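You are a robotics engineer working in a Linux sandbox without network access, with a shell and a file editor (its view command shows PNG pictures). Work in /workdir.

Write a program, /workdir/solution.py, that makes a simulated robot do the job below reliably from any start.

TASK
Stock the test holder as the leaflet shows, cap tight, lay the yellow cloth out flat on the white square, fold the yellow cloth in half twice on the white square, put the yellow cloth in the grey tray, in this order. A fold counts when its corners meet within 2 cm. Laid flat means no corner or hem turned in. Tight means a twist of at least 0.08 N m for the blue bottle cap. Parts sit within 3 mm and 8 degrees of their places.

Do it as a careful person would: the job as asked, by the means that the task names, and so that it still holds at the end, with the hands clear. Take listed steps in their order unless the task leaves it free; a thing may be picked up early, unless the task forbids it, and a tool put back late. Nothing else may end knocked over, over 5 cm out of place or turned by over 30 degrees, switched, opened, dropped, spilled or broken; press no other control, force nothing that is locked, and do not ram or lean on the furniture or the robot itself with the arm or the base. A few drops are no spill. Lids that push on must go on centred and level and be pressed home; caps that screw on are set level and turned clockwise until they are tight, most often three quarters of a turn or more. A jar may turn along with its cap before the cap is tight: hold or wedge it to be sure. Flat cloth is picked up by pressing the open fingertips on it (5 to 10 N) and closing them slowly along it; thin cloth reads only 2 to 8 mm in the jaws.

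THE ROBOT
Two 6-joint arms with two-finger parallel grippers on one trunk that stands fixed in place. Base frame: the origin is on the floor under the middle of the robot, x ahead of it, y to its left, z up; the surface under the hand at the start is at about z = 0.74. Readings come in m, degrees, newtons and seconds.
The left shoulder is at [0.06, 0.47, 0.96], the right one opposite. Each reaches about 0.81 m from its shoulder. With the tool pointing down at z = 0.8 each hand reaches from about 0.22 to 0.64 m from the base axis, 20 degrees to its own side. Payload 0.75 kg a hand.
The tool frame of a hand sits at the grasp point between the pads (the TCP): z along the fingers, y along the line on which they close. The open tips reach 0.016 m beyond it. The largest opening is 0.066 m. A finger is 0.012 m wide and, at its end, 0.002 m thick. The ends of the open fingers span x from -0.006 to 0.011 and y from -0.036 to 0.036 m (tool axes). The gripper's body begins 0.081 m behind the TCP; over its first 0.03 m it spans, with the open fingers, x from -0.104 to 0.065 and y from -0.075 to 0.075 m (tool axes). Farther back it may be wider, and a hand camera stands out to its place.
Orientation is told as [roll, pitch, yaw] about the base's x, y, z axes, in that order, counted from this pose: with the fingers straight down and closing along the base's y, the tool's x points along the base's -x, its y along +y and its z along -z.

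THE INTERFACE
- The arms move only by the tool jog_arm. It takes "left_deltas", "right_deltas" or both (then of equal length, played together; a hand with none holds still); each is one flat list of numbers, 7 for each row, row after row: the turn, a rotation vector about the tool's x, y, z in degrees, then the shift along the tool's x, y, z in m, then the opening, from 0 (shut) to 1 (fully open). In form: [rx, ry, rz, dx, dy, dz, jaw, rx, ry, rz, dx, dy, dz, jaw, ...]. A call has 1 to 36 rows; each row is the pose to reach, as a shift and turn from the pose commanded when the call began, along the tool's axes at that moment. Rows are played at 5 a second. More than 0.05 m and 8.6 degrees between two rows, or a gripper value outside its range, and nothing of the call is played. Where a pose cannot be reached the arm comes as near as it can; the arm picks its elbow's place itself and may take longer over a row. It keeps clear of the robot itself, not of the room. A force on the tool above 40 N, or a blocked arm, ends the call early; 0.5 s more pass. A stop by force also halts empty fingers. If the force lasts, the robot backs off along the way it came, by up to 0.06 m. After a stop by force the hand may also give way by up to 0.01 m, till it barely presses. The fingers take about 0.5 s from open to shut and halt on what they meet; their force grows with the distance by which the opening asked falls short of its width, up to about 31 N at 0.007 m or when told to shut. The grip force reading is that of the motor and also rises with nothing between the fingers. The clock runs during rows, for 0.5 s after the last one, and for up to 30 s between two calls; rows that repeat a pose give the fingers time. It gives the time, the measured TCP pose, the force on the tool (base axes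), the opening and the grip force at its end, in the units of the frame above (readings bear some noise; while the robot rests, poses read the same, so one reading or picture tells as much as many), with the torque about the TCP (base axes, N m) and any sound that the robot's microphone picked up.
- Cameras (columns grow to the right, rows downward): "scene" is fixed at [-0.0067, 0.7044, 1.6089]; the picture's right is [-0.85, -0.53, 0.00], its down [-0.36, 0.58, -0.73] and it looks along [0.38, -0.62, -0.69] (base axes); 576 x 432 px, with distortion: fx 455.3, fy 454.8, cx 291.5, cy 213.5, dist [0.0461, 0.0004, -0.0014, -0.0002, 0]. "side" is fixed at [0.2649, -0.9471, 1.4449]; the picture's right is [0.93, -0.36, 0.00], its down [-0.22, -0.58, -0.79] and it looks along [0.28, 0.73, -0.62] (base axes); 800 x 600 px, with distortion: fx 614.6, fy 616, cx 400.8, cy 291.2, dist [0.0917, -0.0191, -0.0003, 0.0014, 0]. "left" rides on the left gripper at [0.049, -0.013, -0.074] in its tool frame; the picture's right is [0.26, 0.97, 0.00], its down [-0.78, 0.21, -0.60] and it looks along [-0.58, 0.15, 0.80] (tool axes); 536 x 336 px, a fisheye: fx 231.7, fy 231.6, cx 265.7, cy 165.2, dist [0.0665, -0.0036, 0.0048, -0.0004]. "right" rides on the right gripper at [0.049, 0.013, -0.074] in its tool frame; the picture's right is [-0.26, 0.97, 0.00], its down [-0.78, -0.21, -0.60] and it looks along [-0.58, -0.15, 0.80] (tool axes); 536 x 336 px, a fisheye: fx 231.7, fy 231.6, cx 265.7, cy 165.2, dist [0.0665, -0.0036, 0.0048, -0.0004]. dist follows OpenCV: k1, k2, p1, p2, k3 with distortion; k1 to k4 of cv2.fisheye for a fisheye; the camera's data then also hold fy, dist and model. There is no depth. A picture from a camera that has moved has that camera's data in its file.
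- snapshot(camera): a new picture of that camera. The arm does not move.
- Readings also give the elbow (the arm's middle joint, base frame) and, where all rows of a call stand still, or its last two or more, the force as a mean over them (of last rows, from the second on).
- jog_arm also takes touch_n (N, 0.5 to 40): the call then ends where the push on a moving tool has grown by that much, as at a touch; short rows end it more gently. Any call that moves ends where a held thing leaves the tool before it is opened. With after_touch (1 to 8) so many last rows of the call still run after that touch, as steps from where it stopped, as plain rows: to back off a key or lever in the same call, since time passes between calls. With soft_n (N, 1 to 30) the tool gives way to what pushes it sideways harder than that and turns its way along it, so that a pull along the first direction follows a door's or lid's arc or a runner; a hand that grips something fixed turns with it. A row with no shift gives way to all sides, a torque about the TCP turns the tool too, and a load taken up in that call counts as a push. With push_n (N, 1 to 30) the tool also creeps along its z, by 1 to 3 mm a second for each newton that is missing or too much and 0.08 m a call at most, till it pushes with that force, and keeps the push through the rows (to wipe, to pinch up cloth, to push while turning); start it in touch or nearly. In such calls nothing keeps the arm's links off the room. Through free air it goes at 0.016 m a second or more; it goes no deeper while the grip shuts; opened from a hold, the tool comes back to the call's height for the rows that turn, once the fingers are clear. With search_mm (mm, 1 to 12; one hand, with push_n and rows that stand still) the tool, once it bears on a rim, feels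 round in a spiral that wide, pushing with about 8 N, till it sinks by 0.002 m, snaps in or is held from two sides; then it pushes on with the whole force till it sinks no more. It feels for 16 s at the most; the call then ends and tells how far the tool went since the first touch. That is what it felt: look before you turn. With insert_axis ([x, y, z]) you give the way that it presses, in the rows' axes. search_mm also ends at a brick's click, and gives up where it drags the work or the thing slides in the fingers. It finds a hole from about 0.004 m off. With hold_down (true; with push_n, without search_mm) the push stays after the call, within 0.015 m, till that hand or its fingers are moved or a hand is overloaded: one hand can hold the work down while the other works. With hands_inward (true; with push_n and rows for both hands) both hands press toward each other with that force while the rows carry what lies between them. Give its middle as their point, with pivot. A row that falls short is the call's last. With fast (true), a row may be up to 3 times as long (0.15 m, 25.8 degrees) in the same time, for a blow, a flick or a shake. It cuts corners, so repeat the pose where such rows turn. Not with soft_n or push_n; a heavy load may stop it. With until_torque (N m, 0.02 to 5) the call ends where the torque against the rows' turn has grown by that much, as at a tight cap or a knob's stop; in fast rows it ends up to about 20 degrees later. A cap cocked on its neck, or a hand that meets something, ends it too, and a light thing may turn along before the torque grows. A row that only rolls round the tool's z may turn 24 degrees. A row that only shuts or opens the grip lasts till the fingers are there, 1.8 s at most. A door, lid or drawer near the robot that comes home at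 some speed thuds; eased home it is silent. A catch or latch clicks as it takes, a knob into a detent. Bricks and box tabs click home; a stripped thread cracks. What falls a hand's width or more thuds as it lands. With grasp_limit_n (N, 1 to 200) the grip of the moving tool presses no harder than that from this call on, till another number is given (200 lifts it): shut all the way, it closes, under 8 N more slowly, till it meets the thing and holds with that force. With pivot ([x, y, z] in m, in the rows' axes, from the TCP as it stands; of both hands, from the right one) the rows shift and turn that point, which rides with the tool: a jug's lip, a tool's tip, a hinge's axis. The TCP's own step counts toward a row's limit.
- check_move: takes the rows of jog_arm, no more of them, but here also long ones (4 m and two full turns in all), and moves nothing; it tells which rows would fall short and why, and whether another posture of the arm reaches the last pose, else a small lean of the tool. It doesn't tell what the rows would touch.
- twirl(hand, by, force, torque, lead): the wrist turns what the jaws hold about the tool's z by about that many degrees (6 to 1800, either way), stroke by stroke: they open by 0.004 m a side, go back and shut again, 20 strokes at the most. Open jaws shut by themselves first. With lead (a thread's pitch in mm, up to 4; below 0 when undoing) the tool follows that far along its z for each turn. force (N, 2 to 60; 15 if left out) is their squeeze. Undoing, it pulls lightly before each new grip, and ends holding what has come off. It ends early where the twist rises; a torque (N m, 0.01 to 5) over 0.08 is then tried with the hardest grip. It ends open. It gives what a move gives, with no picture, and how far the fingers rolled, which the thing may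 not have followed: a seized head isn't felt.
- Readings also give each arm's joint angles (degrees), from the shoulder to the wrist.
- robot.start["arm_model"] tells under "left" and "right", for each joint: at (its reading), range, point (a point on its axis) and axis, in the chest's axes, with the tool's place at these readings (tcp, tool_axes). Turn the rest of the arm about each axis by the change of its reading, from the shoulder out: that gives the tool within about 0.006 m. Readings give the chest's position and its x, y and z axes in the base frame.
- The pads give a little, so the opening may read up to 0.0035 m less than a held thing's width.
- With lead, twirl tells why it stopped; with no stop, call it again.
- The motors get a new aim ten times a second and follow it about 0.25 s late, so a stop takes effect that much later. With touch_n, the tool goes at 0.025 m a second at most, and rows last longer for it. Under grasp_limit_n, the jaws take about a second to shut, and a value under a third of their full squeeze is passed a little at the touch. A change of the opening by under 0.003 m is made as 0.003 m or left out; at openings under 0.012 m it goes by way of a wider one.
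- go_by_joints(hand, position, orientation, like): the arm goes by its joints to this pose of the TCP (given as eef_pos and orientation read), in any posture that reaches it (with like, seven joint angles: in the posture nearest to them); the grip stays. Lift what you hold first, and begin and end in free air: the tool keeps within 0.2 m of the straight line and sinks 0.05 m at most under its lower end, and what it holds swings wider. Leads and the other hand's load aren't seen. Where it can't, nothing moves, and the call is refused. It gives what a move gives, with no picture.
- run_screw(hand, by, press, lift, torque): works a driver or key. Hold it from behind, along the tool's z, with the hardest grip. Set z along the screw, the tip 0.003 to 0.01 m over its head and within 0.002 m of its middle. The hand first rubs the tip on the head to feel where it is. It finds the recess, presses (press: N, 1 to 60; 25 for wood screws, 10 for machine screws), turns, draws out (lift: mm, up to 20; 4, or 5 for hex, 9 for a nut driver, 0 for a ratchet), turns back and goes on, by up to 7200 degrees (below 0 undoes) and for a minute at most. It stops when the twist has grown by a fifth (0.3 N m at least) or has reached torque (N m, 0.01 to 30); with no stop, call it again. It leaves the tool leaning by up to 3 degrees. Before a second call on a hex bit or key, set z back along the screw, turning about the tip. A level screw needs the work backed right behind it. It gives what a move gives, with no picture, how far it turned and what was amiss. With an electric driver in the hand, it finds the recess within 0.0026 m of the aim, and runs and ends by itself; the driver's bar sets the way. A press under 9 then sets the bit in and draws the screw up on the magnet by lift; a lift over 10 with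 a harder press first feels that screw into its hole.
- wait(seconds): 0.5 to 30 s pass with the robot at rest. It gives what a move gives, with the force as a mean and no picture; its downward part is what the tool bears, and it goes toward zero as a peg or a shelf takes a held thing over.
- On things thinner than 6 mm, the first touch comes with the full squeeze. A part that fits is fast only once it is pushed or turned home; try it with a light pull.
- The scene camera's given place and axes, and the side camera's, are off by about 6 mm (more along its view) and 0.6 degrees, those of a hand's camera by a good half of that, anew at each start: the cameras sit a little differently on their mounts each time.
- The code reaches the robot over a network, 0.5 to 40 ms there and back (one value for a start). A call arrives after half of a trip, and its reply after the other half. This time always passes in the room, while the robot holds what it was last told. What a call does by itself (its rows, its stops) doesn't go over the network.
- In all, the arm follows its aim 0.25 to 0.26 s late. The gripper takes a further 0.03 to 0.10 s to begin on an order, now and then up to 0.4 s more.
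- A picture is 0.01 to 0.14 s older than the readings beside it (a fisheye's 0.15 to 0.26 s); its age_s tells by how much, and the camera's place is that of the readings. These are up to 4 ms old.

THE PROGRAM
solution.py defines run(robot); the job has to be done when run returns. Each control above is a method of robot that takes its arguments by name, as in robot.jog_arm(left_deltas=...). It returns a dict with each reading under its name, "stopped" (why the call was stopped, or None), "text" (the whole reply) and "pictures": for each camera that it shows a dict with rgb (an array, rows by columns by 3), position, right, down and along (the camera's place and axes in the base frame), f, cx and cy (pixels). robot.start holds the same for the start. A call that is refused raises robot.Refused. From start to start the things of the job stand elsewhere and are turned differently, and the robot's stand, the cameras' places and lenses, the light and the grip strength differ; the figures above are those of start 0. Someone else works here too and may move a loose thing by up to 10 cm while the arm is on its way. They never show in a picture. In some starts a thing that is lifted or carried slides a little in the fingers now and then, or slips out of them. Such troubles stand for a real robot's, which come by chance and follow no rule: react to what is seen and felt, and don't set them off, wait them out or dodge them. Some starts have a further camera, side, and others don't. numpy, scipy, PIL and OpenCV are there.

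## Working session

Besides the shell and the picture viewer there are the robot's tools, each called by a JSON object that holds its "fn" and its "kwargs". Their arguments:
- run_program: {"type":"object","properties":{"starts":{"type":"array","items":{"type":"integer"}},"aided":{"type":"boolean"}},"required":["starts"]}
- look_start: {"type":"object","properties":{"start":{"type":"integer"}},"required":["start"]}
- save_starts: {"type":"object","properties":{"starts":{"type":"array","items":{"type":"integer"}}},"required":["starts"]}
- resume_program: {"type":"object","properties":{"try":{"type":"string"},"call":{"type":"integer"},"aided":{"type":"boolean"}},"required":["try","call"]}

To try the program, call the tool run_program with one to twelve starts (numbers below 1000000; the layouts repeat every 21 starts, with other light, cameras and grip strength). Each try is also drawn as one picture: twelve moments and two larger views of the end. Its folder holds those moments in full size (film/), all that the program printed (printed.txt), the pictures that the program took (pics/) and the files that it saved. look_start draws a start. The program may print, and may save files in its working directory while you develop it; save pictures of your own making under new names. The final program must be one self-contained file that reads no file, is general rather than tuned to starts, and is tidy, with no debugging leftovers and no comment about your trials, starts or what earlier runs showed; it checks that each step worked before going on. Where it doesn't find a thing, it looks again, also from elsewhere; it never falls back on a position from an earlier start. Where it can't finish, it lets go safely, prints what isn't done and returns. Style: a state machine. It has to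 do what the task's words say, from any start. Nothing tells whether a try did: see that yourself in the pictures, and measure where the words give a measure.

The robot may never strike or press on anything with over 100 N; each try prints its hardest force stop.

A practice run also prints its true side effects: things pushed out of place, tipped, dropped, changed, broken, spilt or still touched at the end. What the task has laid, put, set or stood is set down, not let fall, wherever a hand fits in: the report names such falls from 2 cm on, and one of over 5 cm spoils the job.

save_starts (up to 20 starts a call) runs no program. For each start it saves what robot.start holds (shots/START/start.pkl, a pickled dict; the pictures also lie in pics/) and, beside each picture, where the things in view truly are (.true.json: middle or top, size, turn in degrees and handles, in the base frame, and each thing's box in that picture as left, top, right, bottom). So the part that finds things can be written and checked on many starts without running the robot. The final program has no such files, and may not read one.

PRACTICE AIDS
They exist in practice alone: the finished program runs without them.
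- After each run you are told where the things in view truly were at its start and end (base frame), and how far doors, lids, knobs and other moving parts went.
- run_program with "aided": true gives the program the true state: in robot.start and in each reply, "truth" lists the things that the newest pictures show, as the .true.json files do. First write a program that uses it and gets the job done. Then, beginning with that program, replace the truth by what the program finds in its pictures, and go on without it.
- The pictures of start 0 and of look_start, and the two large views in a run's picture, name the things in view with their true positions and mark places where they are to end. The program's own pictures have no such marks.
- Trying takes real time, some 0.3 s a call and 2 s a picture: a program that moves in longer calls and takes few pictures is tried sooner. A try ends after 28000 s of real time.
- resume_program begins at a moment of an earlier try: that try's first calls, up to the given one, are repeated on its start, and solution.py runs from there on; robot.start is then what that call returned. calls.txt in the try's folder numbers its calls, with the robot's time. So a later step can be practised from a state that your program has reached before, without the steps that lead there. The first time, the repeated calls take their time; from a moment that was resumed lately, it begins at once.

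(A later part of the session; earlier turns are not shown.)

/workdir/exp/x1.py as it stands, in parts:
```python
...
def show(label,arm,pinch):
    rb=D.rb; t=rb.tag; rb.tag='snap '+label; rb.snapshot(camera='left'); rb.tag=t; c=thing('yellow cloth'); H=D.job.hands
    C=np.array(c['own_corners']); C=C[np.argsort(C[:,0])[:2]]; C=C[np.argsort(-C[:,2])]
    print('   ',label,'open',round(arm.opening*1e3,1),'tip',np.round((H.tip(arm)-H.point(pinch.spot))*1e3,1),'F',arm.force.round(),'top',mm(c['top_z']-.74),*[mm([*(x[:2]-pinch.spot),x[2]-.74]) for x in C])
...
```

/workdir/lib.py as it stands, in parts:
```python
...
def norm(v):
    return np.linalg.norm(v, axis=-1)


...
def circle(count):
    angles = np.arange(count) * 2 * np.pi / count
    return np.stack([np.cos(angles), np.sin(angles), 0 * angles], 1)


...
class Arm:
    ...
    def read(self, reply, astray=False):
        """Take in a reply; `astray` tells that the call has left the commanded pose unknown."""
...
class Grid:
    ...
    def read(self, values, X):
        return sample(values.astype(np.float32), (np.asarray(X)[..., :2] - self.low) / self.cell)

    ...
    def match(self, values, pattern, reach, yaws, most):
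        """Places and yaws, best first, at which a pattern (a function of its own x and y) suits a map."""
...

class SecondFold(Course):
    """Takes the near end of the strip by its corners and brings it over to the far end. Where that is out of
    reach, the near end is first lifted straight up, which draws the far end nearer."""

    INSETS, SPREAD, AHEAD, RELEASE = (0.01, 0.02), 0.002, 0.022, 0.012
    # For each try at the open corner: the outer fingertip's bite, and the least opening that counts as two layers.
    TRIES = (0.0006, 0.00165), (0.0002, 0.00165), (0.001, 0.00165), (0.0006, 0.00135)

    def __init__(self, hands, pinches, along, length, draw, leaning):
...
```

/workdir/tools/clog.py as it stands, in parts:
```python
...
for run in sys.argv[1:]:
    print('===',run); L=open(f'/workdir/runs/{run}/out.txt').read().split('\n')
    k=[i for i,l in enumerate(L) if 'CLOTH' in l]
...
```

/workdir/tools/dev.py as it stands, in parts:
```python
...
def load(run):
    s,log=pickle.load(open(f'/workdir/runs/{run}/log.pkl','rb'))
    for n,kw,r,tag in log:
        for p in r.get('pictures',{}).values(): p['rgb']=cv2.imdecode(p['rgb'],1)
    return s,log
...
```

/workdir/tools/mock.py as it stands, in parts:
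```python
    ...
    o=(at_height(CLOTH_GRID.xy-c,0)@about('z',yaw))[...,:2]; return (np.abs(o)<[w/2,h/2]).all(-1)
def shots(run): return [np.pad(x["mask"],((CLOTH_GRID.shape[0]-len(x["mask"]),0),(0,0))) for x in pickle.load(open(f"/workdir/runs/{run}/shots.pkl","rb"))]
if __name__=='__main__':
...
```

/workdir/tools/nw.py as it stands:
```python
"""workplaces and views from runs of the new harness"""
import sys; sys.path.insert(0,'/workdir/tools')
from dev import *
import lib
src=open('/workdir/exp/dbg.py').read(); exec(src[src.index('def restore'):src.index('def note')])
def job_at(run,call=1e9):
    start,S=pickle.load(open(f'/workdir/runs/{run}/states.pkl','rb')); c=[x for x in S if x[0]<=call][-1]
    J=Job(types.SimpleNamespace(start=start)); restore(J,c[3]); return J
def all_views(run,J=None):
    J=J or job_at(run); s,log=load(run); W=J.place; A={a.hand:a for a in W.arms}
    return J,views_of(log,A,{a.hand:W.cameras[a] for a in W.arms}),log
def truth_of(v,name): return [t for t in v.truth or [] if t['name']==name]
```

```bash
cd /workdir; cat > /tmp/q.py <<'E'
import pickle,sys,re,glob,numpy as np,cv2
tiles=[]
for d in sorted(glob.glob('/workdir/runs/06[4-9]*_*')+glob.glob('/workdir/runs/07*_*')):
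    try: L=open(d+'/out.txt').read().split('\n'); S=pickle.load(open(d+'/shots.pkl','rb'))
    except Exception: continue
    last=''
    for i,l in enumerate(L):
        m=re.match(r'\s+(SecondFold|Stow|Lay|Tow|Slide|Lift|FirstFold) ',l)
        if m: last=m[1]
        if 'CLOTH' in l and last in('SecondFold','Stow') and float(l.split()[4])<.4:
            s=[s for s in S if s['call']==int(l.split()[0])][0]
            if not s['true']: continue
            C=np.array(s['true']['own_corners']); dd=sorted(round(np.linalg.norm(C[a]-C[b])*1e3) for a in range(4) for b in range(a))
            print(len(tiles),d[-12:].lstrip('/s'),last[:4],re.sub(r'^\d+ [\d.]+ CLOTH','',l).replace(', ',',').strip(),dd,re.findall(r'top \d+',L[i+1]))
            c=((s['centre']-[.18,-.72])/.002).round().astype(int); im=np.pad(s['im'],((60,60),(60,60),(0,0)))
            t=im[c[1]+5:c[1]+115,c[0]+5:c[0]+115] if s['im'].shape[0]>s['im'].shape[1] else im[c[0]+5:c[0]+115,c[1]+5:c[1]+115]
            t=cv2.resize(t,None,fx=2,fy=2,interpolation=cv2.INTER_CUBIC)
            for p in C:
                u=((p[:2]-s['centre'])/.001+110).astype(int); cv2.circle(t,(int(u[0]),int(u[1])),2,(255,0,0),-1)
            cv2.putText(t,f'{len(tiles)} {dd[-1]}',(2,14),0,.5,(0,0,255),1); tiles.append(t[...,::-1])
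while len(tiles)%6: tiles.append(tiles[0]*0)
cv2.imwrite('/workdir/view/q.png',np.vstack([np.hstack(tiles[k:k+6]) for k in range(0,len(tiles),6)]))
E
python3 /tmp/q.py
```

```text
0 064_start38 Seco None 0.27  [498,120] 0 [131,131,131] [141,127,124] gaps [3,11,16,4] sq 139 tray 648 [3, 9, 9, 12, 16, 17] ['top 22']
1 065_start38 Stow 2 0.25  [496,122] 0 [129,127,123] [135,119,121] gaps [4,6,20,4] sq 135 tray 649 [3, 10, 10, 11, 16, 17] ['top 19']
2 065_start38 Stow 2 0.26  [362,-463] -8 [138,136,137] [132,127,118] gaps [4,18,3,13] sq 633 tray 101 [4, 7, 8, 14, 17, 19] ['top 35']
3 065_start38 Stow 2 0.26  [342,-466] 0 [137,135,130] [125,123,123] gaps [6,7,6,7] sq 624 tray 74 [2, 8, 9, 11, 12, 13] ['top 26']
4 066_start105 Seco 2 0.26  [478,129] -1 [135,131,129] [133,127,129] gaps [8,9,10,9] sq 151 tray 672 [2, 8, 9, 11, 11, 11] ['top 27']
5 066_start105 Stow 2 0.28  [402,-469] 0 [131,133,131] [140,135,133] gaps [2,12,17,6] sq 580 tray 99 [4, 7, 15, 17, 18, 21] ['top 28']
6 066_start107 Seco 2 0.24  [511,113] 3 [119,123,123] [135,129,129] gaps [4,15,13,13] sq 85 tray 617 [3, 9, 10, 11, 11, 12] ['top 31']
7 066_start107 Stow 2 0.26  [428,-437] -4 [139,133,134] [136,126,120] gaps [5,20,4,12] sq 607 tray 89 [2, 7, 8, 9, 13, 13] ['top 34']
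8 066_start108 Seco None 0.27  [498,115] -4 [147,133,115] [133,128,128] gaps [17,21,13,9] sq 143 tray 600 [7, 21, 27, 143, 149, 160] ['top 35']
9 066_start116 Seco 2 0.26  [506,115] -1 [129,131,129] [133,125,123] gaps [6,14,18,6] sq 142 tray 517 [3, 5, 6, 6, 8, 10] ['top 23']
10 066_start116 Stow None 0.23  [368,-322] -18 [124,131,131] [103,118,123] gaps [5,7,7,34] sq 587 tray 102 [2, 7, 9, 10, 13, 13] ['top 29']
11 067_start121 Seco 2 0.26  [515,100] 0 [127,129,119] [135,127,133] gaps [4,18,16,4] sq 141 tray 540 [4, 11, 14, 131, 132, 134] ['top 32']
12 067_start121 Stow 2 0.28  [368,-366] -12 [140,136,132] [134,132,127] gaps [6,8,11,13] sq 580 tray 98 [4, 6, 14, 15, 16, 17] ['top 26']
13 067_start123 Seco 2 0.26  [507,92] -3 [127,134,131] [137,127,131] gaps [7,14,15,9] sq 143 tray 571 [7, 9, 12, 101, 102, 102] ['top 25']
14 067_start123 Stow 2 0.28  [350,-403] -12 [138,135,133] [129,132,126] gaps [6,6,8,14] sq 573 tray 91 [4, 11, 15, 102, 103, 103] ['top 26']
15 067_start134 Seco None 0.23  [521,112] 0 [109,113,115] [137,131,131] gaps [7,19,14,4] sq 142 tray 522 [20, 21, 25, 27, 28, 30] ['top 30']
16 067_start134 Seco 2 0.27  [501,110] -2 [131,131,131] [137,127,135] gaps [6,4,7,3] sq 143 tray 523 [5, 9, 11, 145, 148, 151] ['top 26']
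17 067_start134 Stow 2 0.25  [501,109] 0 [129,129,120] [130,130,134] gaps [19,6,3,4] sq 144 tray 518 [9, 10, 11, 148, 153, 155] ['top 26']
18 067_start134 Stow None 0.28  [367,-335] -8 [148,141,126] [137,132,124] gaps [8,24,27,10] sq 601 tray 93 [8, 29, 31, 130, 133, 137] ['top 37']
19 076_start202 Seco None 0.27  [517,95] 0 [133,137,137] [133,125,125] gaps [6,22,14,4] sq 150 tray 620 [16, 21, 24, 119, 123, 135] ['top 26']
20 076_start205 Seco 2 0.26  [509,104] 7 [129,128,132] [132,128,125] gaps [7,6,11,18] sq 141 tray 546 [12, 13, 21, 130, 130, 132] ['top 27']
21 076_start205 Seco None 0.27  [516,106] 3 [144,139,127] [132,132,121] gaps [3,5,25,17] sq 153 tray 540 [7, 11, 16, 17, 22, 29] ['top 23']
22 076_start206 Seco None 0.25  [503,108] -6 [132,130,121] [140,124,101] gaps [8,30,28,4] sq 149 tray 642 [7, 12, 19, 41, 46, 46] ['top 34']
23 076_start207 Seco 2 0.27  [505,97] 0 [130,137,125] [139,127,129] gaps [7,20,17,8] sq 143 tray 571 [9, 18, 20, 120, 123, 130] ['top 27']
24 076_start207 Stow 2 0.29  [354,-394] -18 [142,136,132] [143,136,125] gaps [10,7,11,11] sq 574 tray 109 [7, 19, 21, 106, 107, 108] ['top 27']
25 076_start209 Seco 2 0.28  [510,95] 0 [139,139,133] [135,133,127] gaps [6,18,21,6] sq 145 tray 568 [10, 13, 16, 18, 18, 19] ['top 19']
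26 076_start210 Seco 2 0.26  [503,109] 3 [125,129,131] [137,127,125] gaps [9,7,7,12] sq 139 tray 650 [4, 6, 7, 12, 12, 15] ['top 24']
27 076_start210 Stow 2 0.27  [407,-486] -2 [143,137,131] [137,129,125] gaps [7,14,16,9] sq 597 tray 91 [4, 16, 17, 17, 18, 21] ['top 27']
28 076_start211 Seco 2 0.27  [389,206] 0 [129,137,125] [145,132,127] gaps [3,16,20,7] sq 151 tray 508 [8, 11, 18, 35, 38, 47] ['top 30']
```

View /workdir/view/q.png

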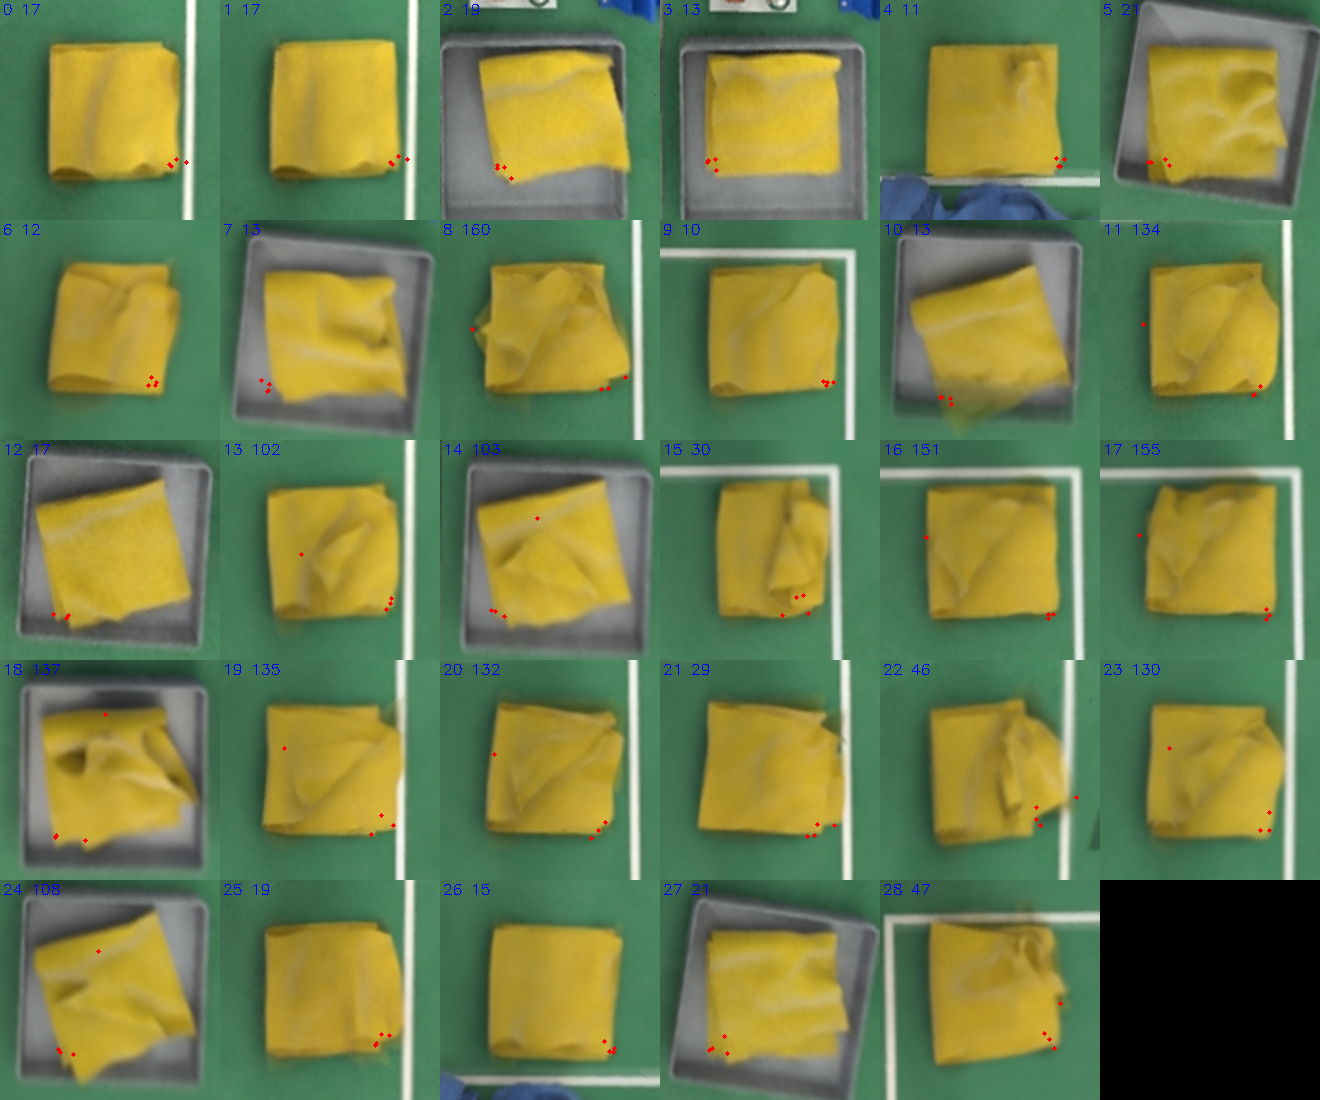

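```bash
cd /workdir; cat > /tmp/sq.py <<'E'
import pickle,sys,numpy as np,cv2
tiles=[]
for a in sys.argv[1:]:
    run,lo,hi=a.split(':')
    for s in pickle.load(open(f'/workdir/runs/{run}/shots.pkl','rb')):
        if int(lo)<=s['call']<=int(hi):
            c=((s['centre']-[.18,-.72])/.002).round().astype(int); im=np.pad(s['im'],((90,90),(90,90),(0,0)))
            t=np.ascontiguousarray(im[c[1]:c[1]+180,c[0]:c[0]+180])
            for p in (s['true']['own_corners'] if s['true'] else []):
                u=((np.array(p[:2])-s['centre'])/.002+90).astype(int); cv2.circle(t,(int(u[0]),int(u[1])),2,(255,0,0),-1)
            for p,h in s['marks']:
                u=((p-s['centre'])/.002+90).astype(int); cv2.circle(t,(int(u[0]),int(u[1])),4,(0,0,255),1)
            t=np.ascontiguousarray(np.rot90(t[::-1],1)); cv2.putText(t,f"{run[-3:]} {s['call']} {s['area']:.2f}",(2,12),0,.42,(255,255,255),1); tiles.append(t[...,::-1])
while len(tiles)%8: tiles.append(tiles[0]*0)
cv2.imwrite('/workdir/view/q.png',np.vstack([np.hstack(tiles[k:k+8]) for k in range(0,len(tiles),8)]))
E
python3 /tmp/sq.py 076_start201:420:585 076_start211:1050:1125 076_start200:560:1300 076_start202:400:1000; cat /tmp/fe.py | head -40
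```

```text
import sys; sys.path.insert(0,'/workdir/tools')
from nw import *
import lib
def synth(c,sx,sy,ang=0):
    O=Outline.__new__(Outline); d=(CLOTH_GRID.xy-c)@np.array([flat(ang),flat(ang+90)]).T
    O.mask=(np.abs(d[...,0])<sx/2)&(np.abs(d[...,1])<sy/2); O.whole=True; O.measure(); return O
def desc(C,sts):
    out=[]
    for st in sts:
        w=C.ways([st],C.width)[0]
        out.append(' '.join(f"{a.hand[0]}{(H.tip.__func__ and (p+R@H.TIP)[:2]*1e3).round().astype(int)}l{round(angle_between(R[:,2],-UP))}h{round(heading_of(R[:,2]))}" for a,[(p,R)] in w.items()))
    return ' | '.join(out)
for run in sys.argv[1:]:
    J=job_at(run); W=J.place; H=J.hands; W.heap[:]=0; W.loose=[]
    print('==',run,'sq',W.square.origin[:2].round(3),'aim',J.spreading.aim.round(3),'tray',W.tray.origin[:2].round(3),round(heading_of(W.tray.axes[:,0])))
    try:
        t=time.time(); F=FirstFold.plan(H,synth(J.spreading.aim,.258,.258)); print(' F1',round(F.cost,1),round(time.time()-t,1),[round(wrap(p.heading)) for p in F.pinches],'over',round((W.square.origin[1]-.15-(F.end[1]-.023))*1e3),desc(F,[F.rise[-1],F.leave[1]]))
        t=time.time(); G=SecondFold.plan(H,synth(F.middle+[0,.003],.258,.134)); print(' F2',round(G.cost,1),round(time.time()-t,1),desc(G,[(G.here,0,0),G.rise[1],G.leave[0]]))
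        t=time.time(); S=Stow.plan(H,synth(G.middle,.132,.134),None); print(' S',round(S.cost,1),round(time.time()-t,1),round(S.pinches[0].heading),'end facing',[[*((x[0]-S.middle)*1e3).round().astype(int).tolist(),round(-135+S.turn*x[2])] for x in S.carry[::2]],desc(S,[S.carry[0],S.leave[0]]))
    except NoWay as e: print('  ',e)
```

View /workdir/view/q.png

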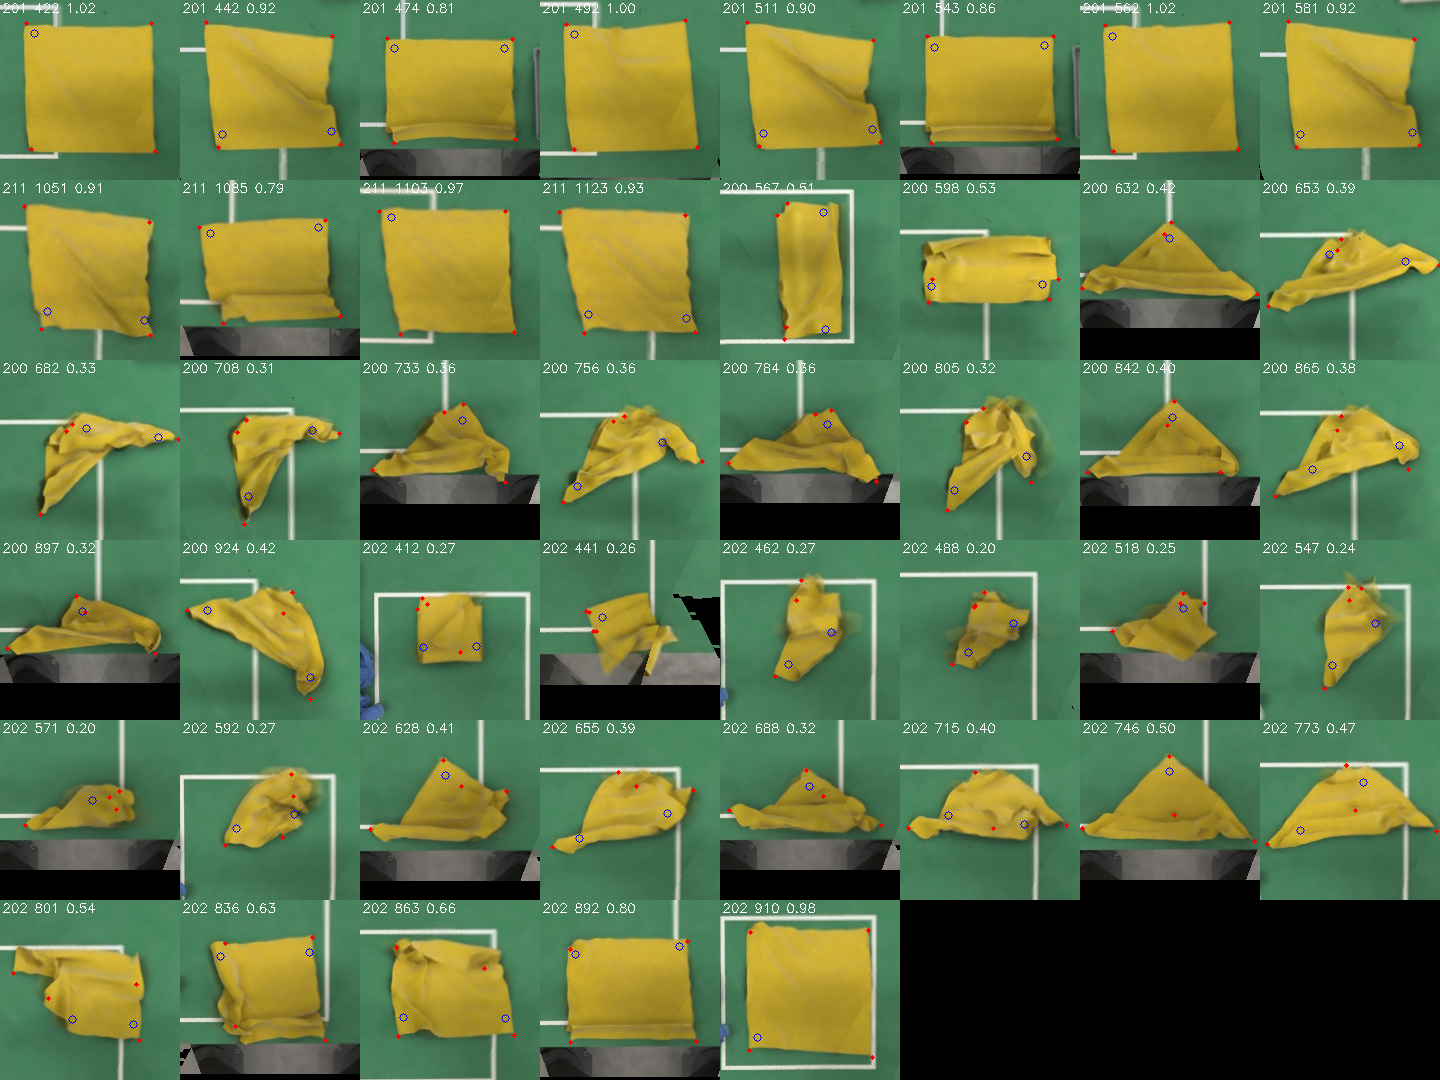

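```bash
cd /workdir; cp -r src /tmp/src_076b; python3 tools/build.py >/dev/null; timeout 500 python3 /tmp/fe.py 076_start201 076_start204 076_start211 076_start200 2>&1 | cut -c1-260 | grep -v '^ S'; sed -n '/^class View/,/^class Grid/p' src/c_views.py | head -90; cat tools/ed.py
```

```text
== 076_start201 sq [0.43 0.29] aim [0.41 0.27] tray [ 0.34 -0.21] 1
 F1 5.0 5.4 [-90, 82] over 12 l[550 278]l16h-21 r[306 278]l62h72 | l[550 127]l15h0 r[306 127]l33h68
 F2 3.0 6.5 l[325 252]l1h-90 r[325 146]l39h90 | l[308 252]l14h-90 r[308 146]l38h90 | l[448 252]l11h-90 r[448 146]l47h58
== 076_start204 sq [0.43 0.29] aim [0.41 0.27] tray [ 0.37 -0.24] -6
 F1 5.2 6.4 [-90, 82] over 12 l[550 278]l16h-21 r[306 278]l62h72 | l[550 127]l15h0 r[306 127]l33h68
 F2 3.3 5.9 l[325 252]l3h-90 r[325 146]l39h90 | l[308 252]l14h-90 r[308 146]l38h90 | l[448 252]l11h-90 r[448 146]l47h58
== 076_start211 sq [0.44 0.28] aim [0.42 0.26] tray [ 0.36 -0.23] 1
 F1 5.0 6.8 [-90, 82] over 12 l[557 273]l16h-22 r[313 273]l60h71 | l[557 122]l15h0 r[313 122]l33h67
 F2 2.5 6.8 l[331 246]l7h-90 r[331 140]l33h90 | l[314 246]l14h-90 r[314 140]l34h90 | l[454 246]l11h-90 r[454 140]l45h57
== 076_start200 sq [0.44 0.19] aim [0.44 0.18] tray [ 0.36 -0.34] 2
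 F1 2.6 0.6 [-90, 90] over -8 l[553 234]l16h-26 r[309 234]l50h70 | l[553  48]l25h0 r[309  48]l33h64
 F2 2.5 1.3 l[329 172]l9h-90 r[329  66]l33h90 | l[342 172]l13h-90 r[342  66]l33h90 | l[552 172]l11h-90 r[552  66]l47h47
class View:
    """A picture of a hand's camera, and where that camera truly stood according to the estimate."""

    def __init__(self, camera, picture):
        arm = camera.arm
        self.camera, self.lens, self.opening = camera, camera.lens, arm.opening
        self.rgb = np.ascontiguousarray(picture["rgb"])
        self.gains = camera.balance(self.rgb)
        self.slip = np.zeros(6)
        R = picture_axes(picture) @ camera.told[0].T
        q = arm.chain.posture(picture["position"] - R @ camera.told[1], R)
        self.q = (q + arm.q) / 2 if q is not None and np.abs(q - arm.q).max() < 0.006 else arm.q.copy()
        self.locate()

    def locate(self):
        """Work out the camera's pose and how it depends on the estimate (turn first, then shift)."""
        estimate, arm, mount = self.camera.estimate, self.camera.arm, self.camera.mount
        q = self.q + estimate[arm.hand + " joints"]
        p, axes = arm.chain.pose(q)
        R, t = axes @ mount[0], p + axes @ mount[1]
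        J = arm.chain.jacobian(q, t)[[3, 4, 5, 0, 1, 2]]
        self.gain = np.zeros((6, len(estimate.x)))
        self.gain[:, estimate.slots[arm.hand + " joints"]] = J
        self.gain[:, estimate.slots[arm.hand + " camera"]] = np.kron(np.eye(2), axes)
        self.play = np.diag(np.square([2e-4] * 3 + [1e-4] * 3)) + J @ J.T * np.radians(0.04) ** 2
        self.R, self.t = rotation(self.slip[:3]) @ R, t + self.slip[3:]
        axes = self.R @ mount[0].T
        self.tool = self.t - axes @ mount[1], axes

    def depth(self):
        return self.camera.sight_depth(self.opening)

    @property
    def clear(self):
        return self.depth > 1

    def pixels(self, X):
        return self.lens.pixels((np.asarray(X) - self.t) @ self.R)

    def sees(self, X, uv=None):
        return sample(self.depth, self.pixels(X) if uv is None else uv) > norm(X - self.t) - 0.002

    def colours(self, uv):
        return sample(self.rgb, uv).astype(np.float32) * self.gains

    def rays(self, uv):
        return self.lens.directions(uv) @ self.R.T


def spot_features(view):
    points, descriptors = cv2.SIFT_create(1200, contrastThreshold=0.012).detectAndCompute(
        cv2.cvtColor(view.rgb, cv2.COLOR_RGB2GRAY), view.clear.astype(np.uint8))
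    if len(points) < 3:
        return np.tile(UP, (3, 1)), np.zeros((3, 128), np.float32)
    uv = np.array([point.pt for point in points]) - 0.25
    return view.lens.directions(uv), np.sqrt(descriptors / descriptors.sum(1, keepdims=True))


def pair_features(first, second):
    """Mutually nearest descriptors of two pictures, and how clearly each pair stands out."""
    likeness = first[1] @ second[1].T
    rows, best = np.arange(len(likeness)), likeness.argmax(1)
    mutual = likeness.argmax(0)[best] == rows
    top = likeness[rows, best]
    likeness[rows, best] = -1
    ratio = np.sqrt(np.maximum(1 - top, 0) / np.maximum(1 - likeness.max(1), 1e-6))
    keep = mutual & (ratio < 0.9)
    return rows[keep], best[keep], ratio[keep]


def chain_features(views, features, pairs, slack, clearness):
    """Join the pairs that agree with the cameras' poses into tracks: (track, view, direction) for each sighting."""
    first = np.cumsum([0] + [len(f[0]) for f in features])
    links = [np.zeros((0, 2), int)]
    for (i, j), (a, b, ratio) in pairs.items():
        ray_a, ray_b = features[i][0][a], features[j][0][b]
        plane = unit(np.cross(views[j].t - views[i].t, ray_a @ views[i].R.T))
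        good = (ratio < clearness) & (np.abs(np.sum(plane * (ray_b @ views[j].R.T), 1)) < slack)
        good &= (ray_a[:, 2] > 0.3) & (ray_b[:, 2] > 0.3)
        if slack > 0.02 and good.sum() >= 10:
            _, agree = cv2.findEssentialMat(ray_a[good, :2] / ray_a[good, 2:], ray_b[good, :2] / ray_b[good, 2:],
                                            np.eye(3), cv2.RANSAC, 0.99, 0.004, 300)
            good[good] = False if agree is None else agree[:, 0] > 0
        if good.sum() >= (10 if slack > 0.02 else 4):
            links.append(np.stack([first[i] + a[good], first[j] + b[good]], 1))
    links = np.vstack(links)
    graph = sparse.coo_matrix((np.ones(len(links)), links.T), shape=(first[-1],) * 2)
    track = sparse.csgraph.connected_components(graph, directed=False)[1]
    view = np.repeat(np.arange(len(views)), np.diff(first))
def sub(path,old,new,count=1):
    path='/workdir/src/'+path; s=open(path).read(); assert old in s,(path,old[:60]); open(path,'w').write(s.replace(old,new,count))
def cut(path,start,end,new):
    path='/workdir/src/'+path; s=open(path).read(); i=s.index(start); j=s.index(end,i) if end else len(s); open(path,'w').write(s[:i]+new+s[j:])
```

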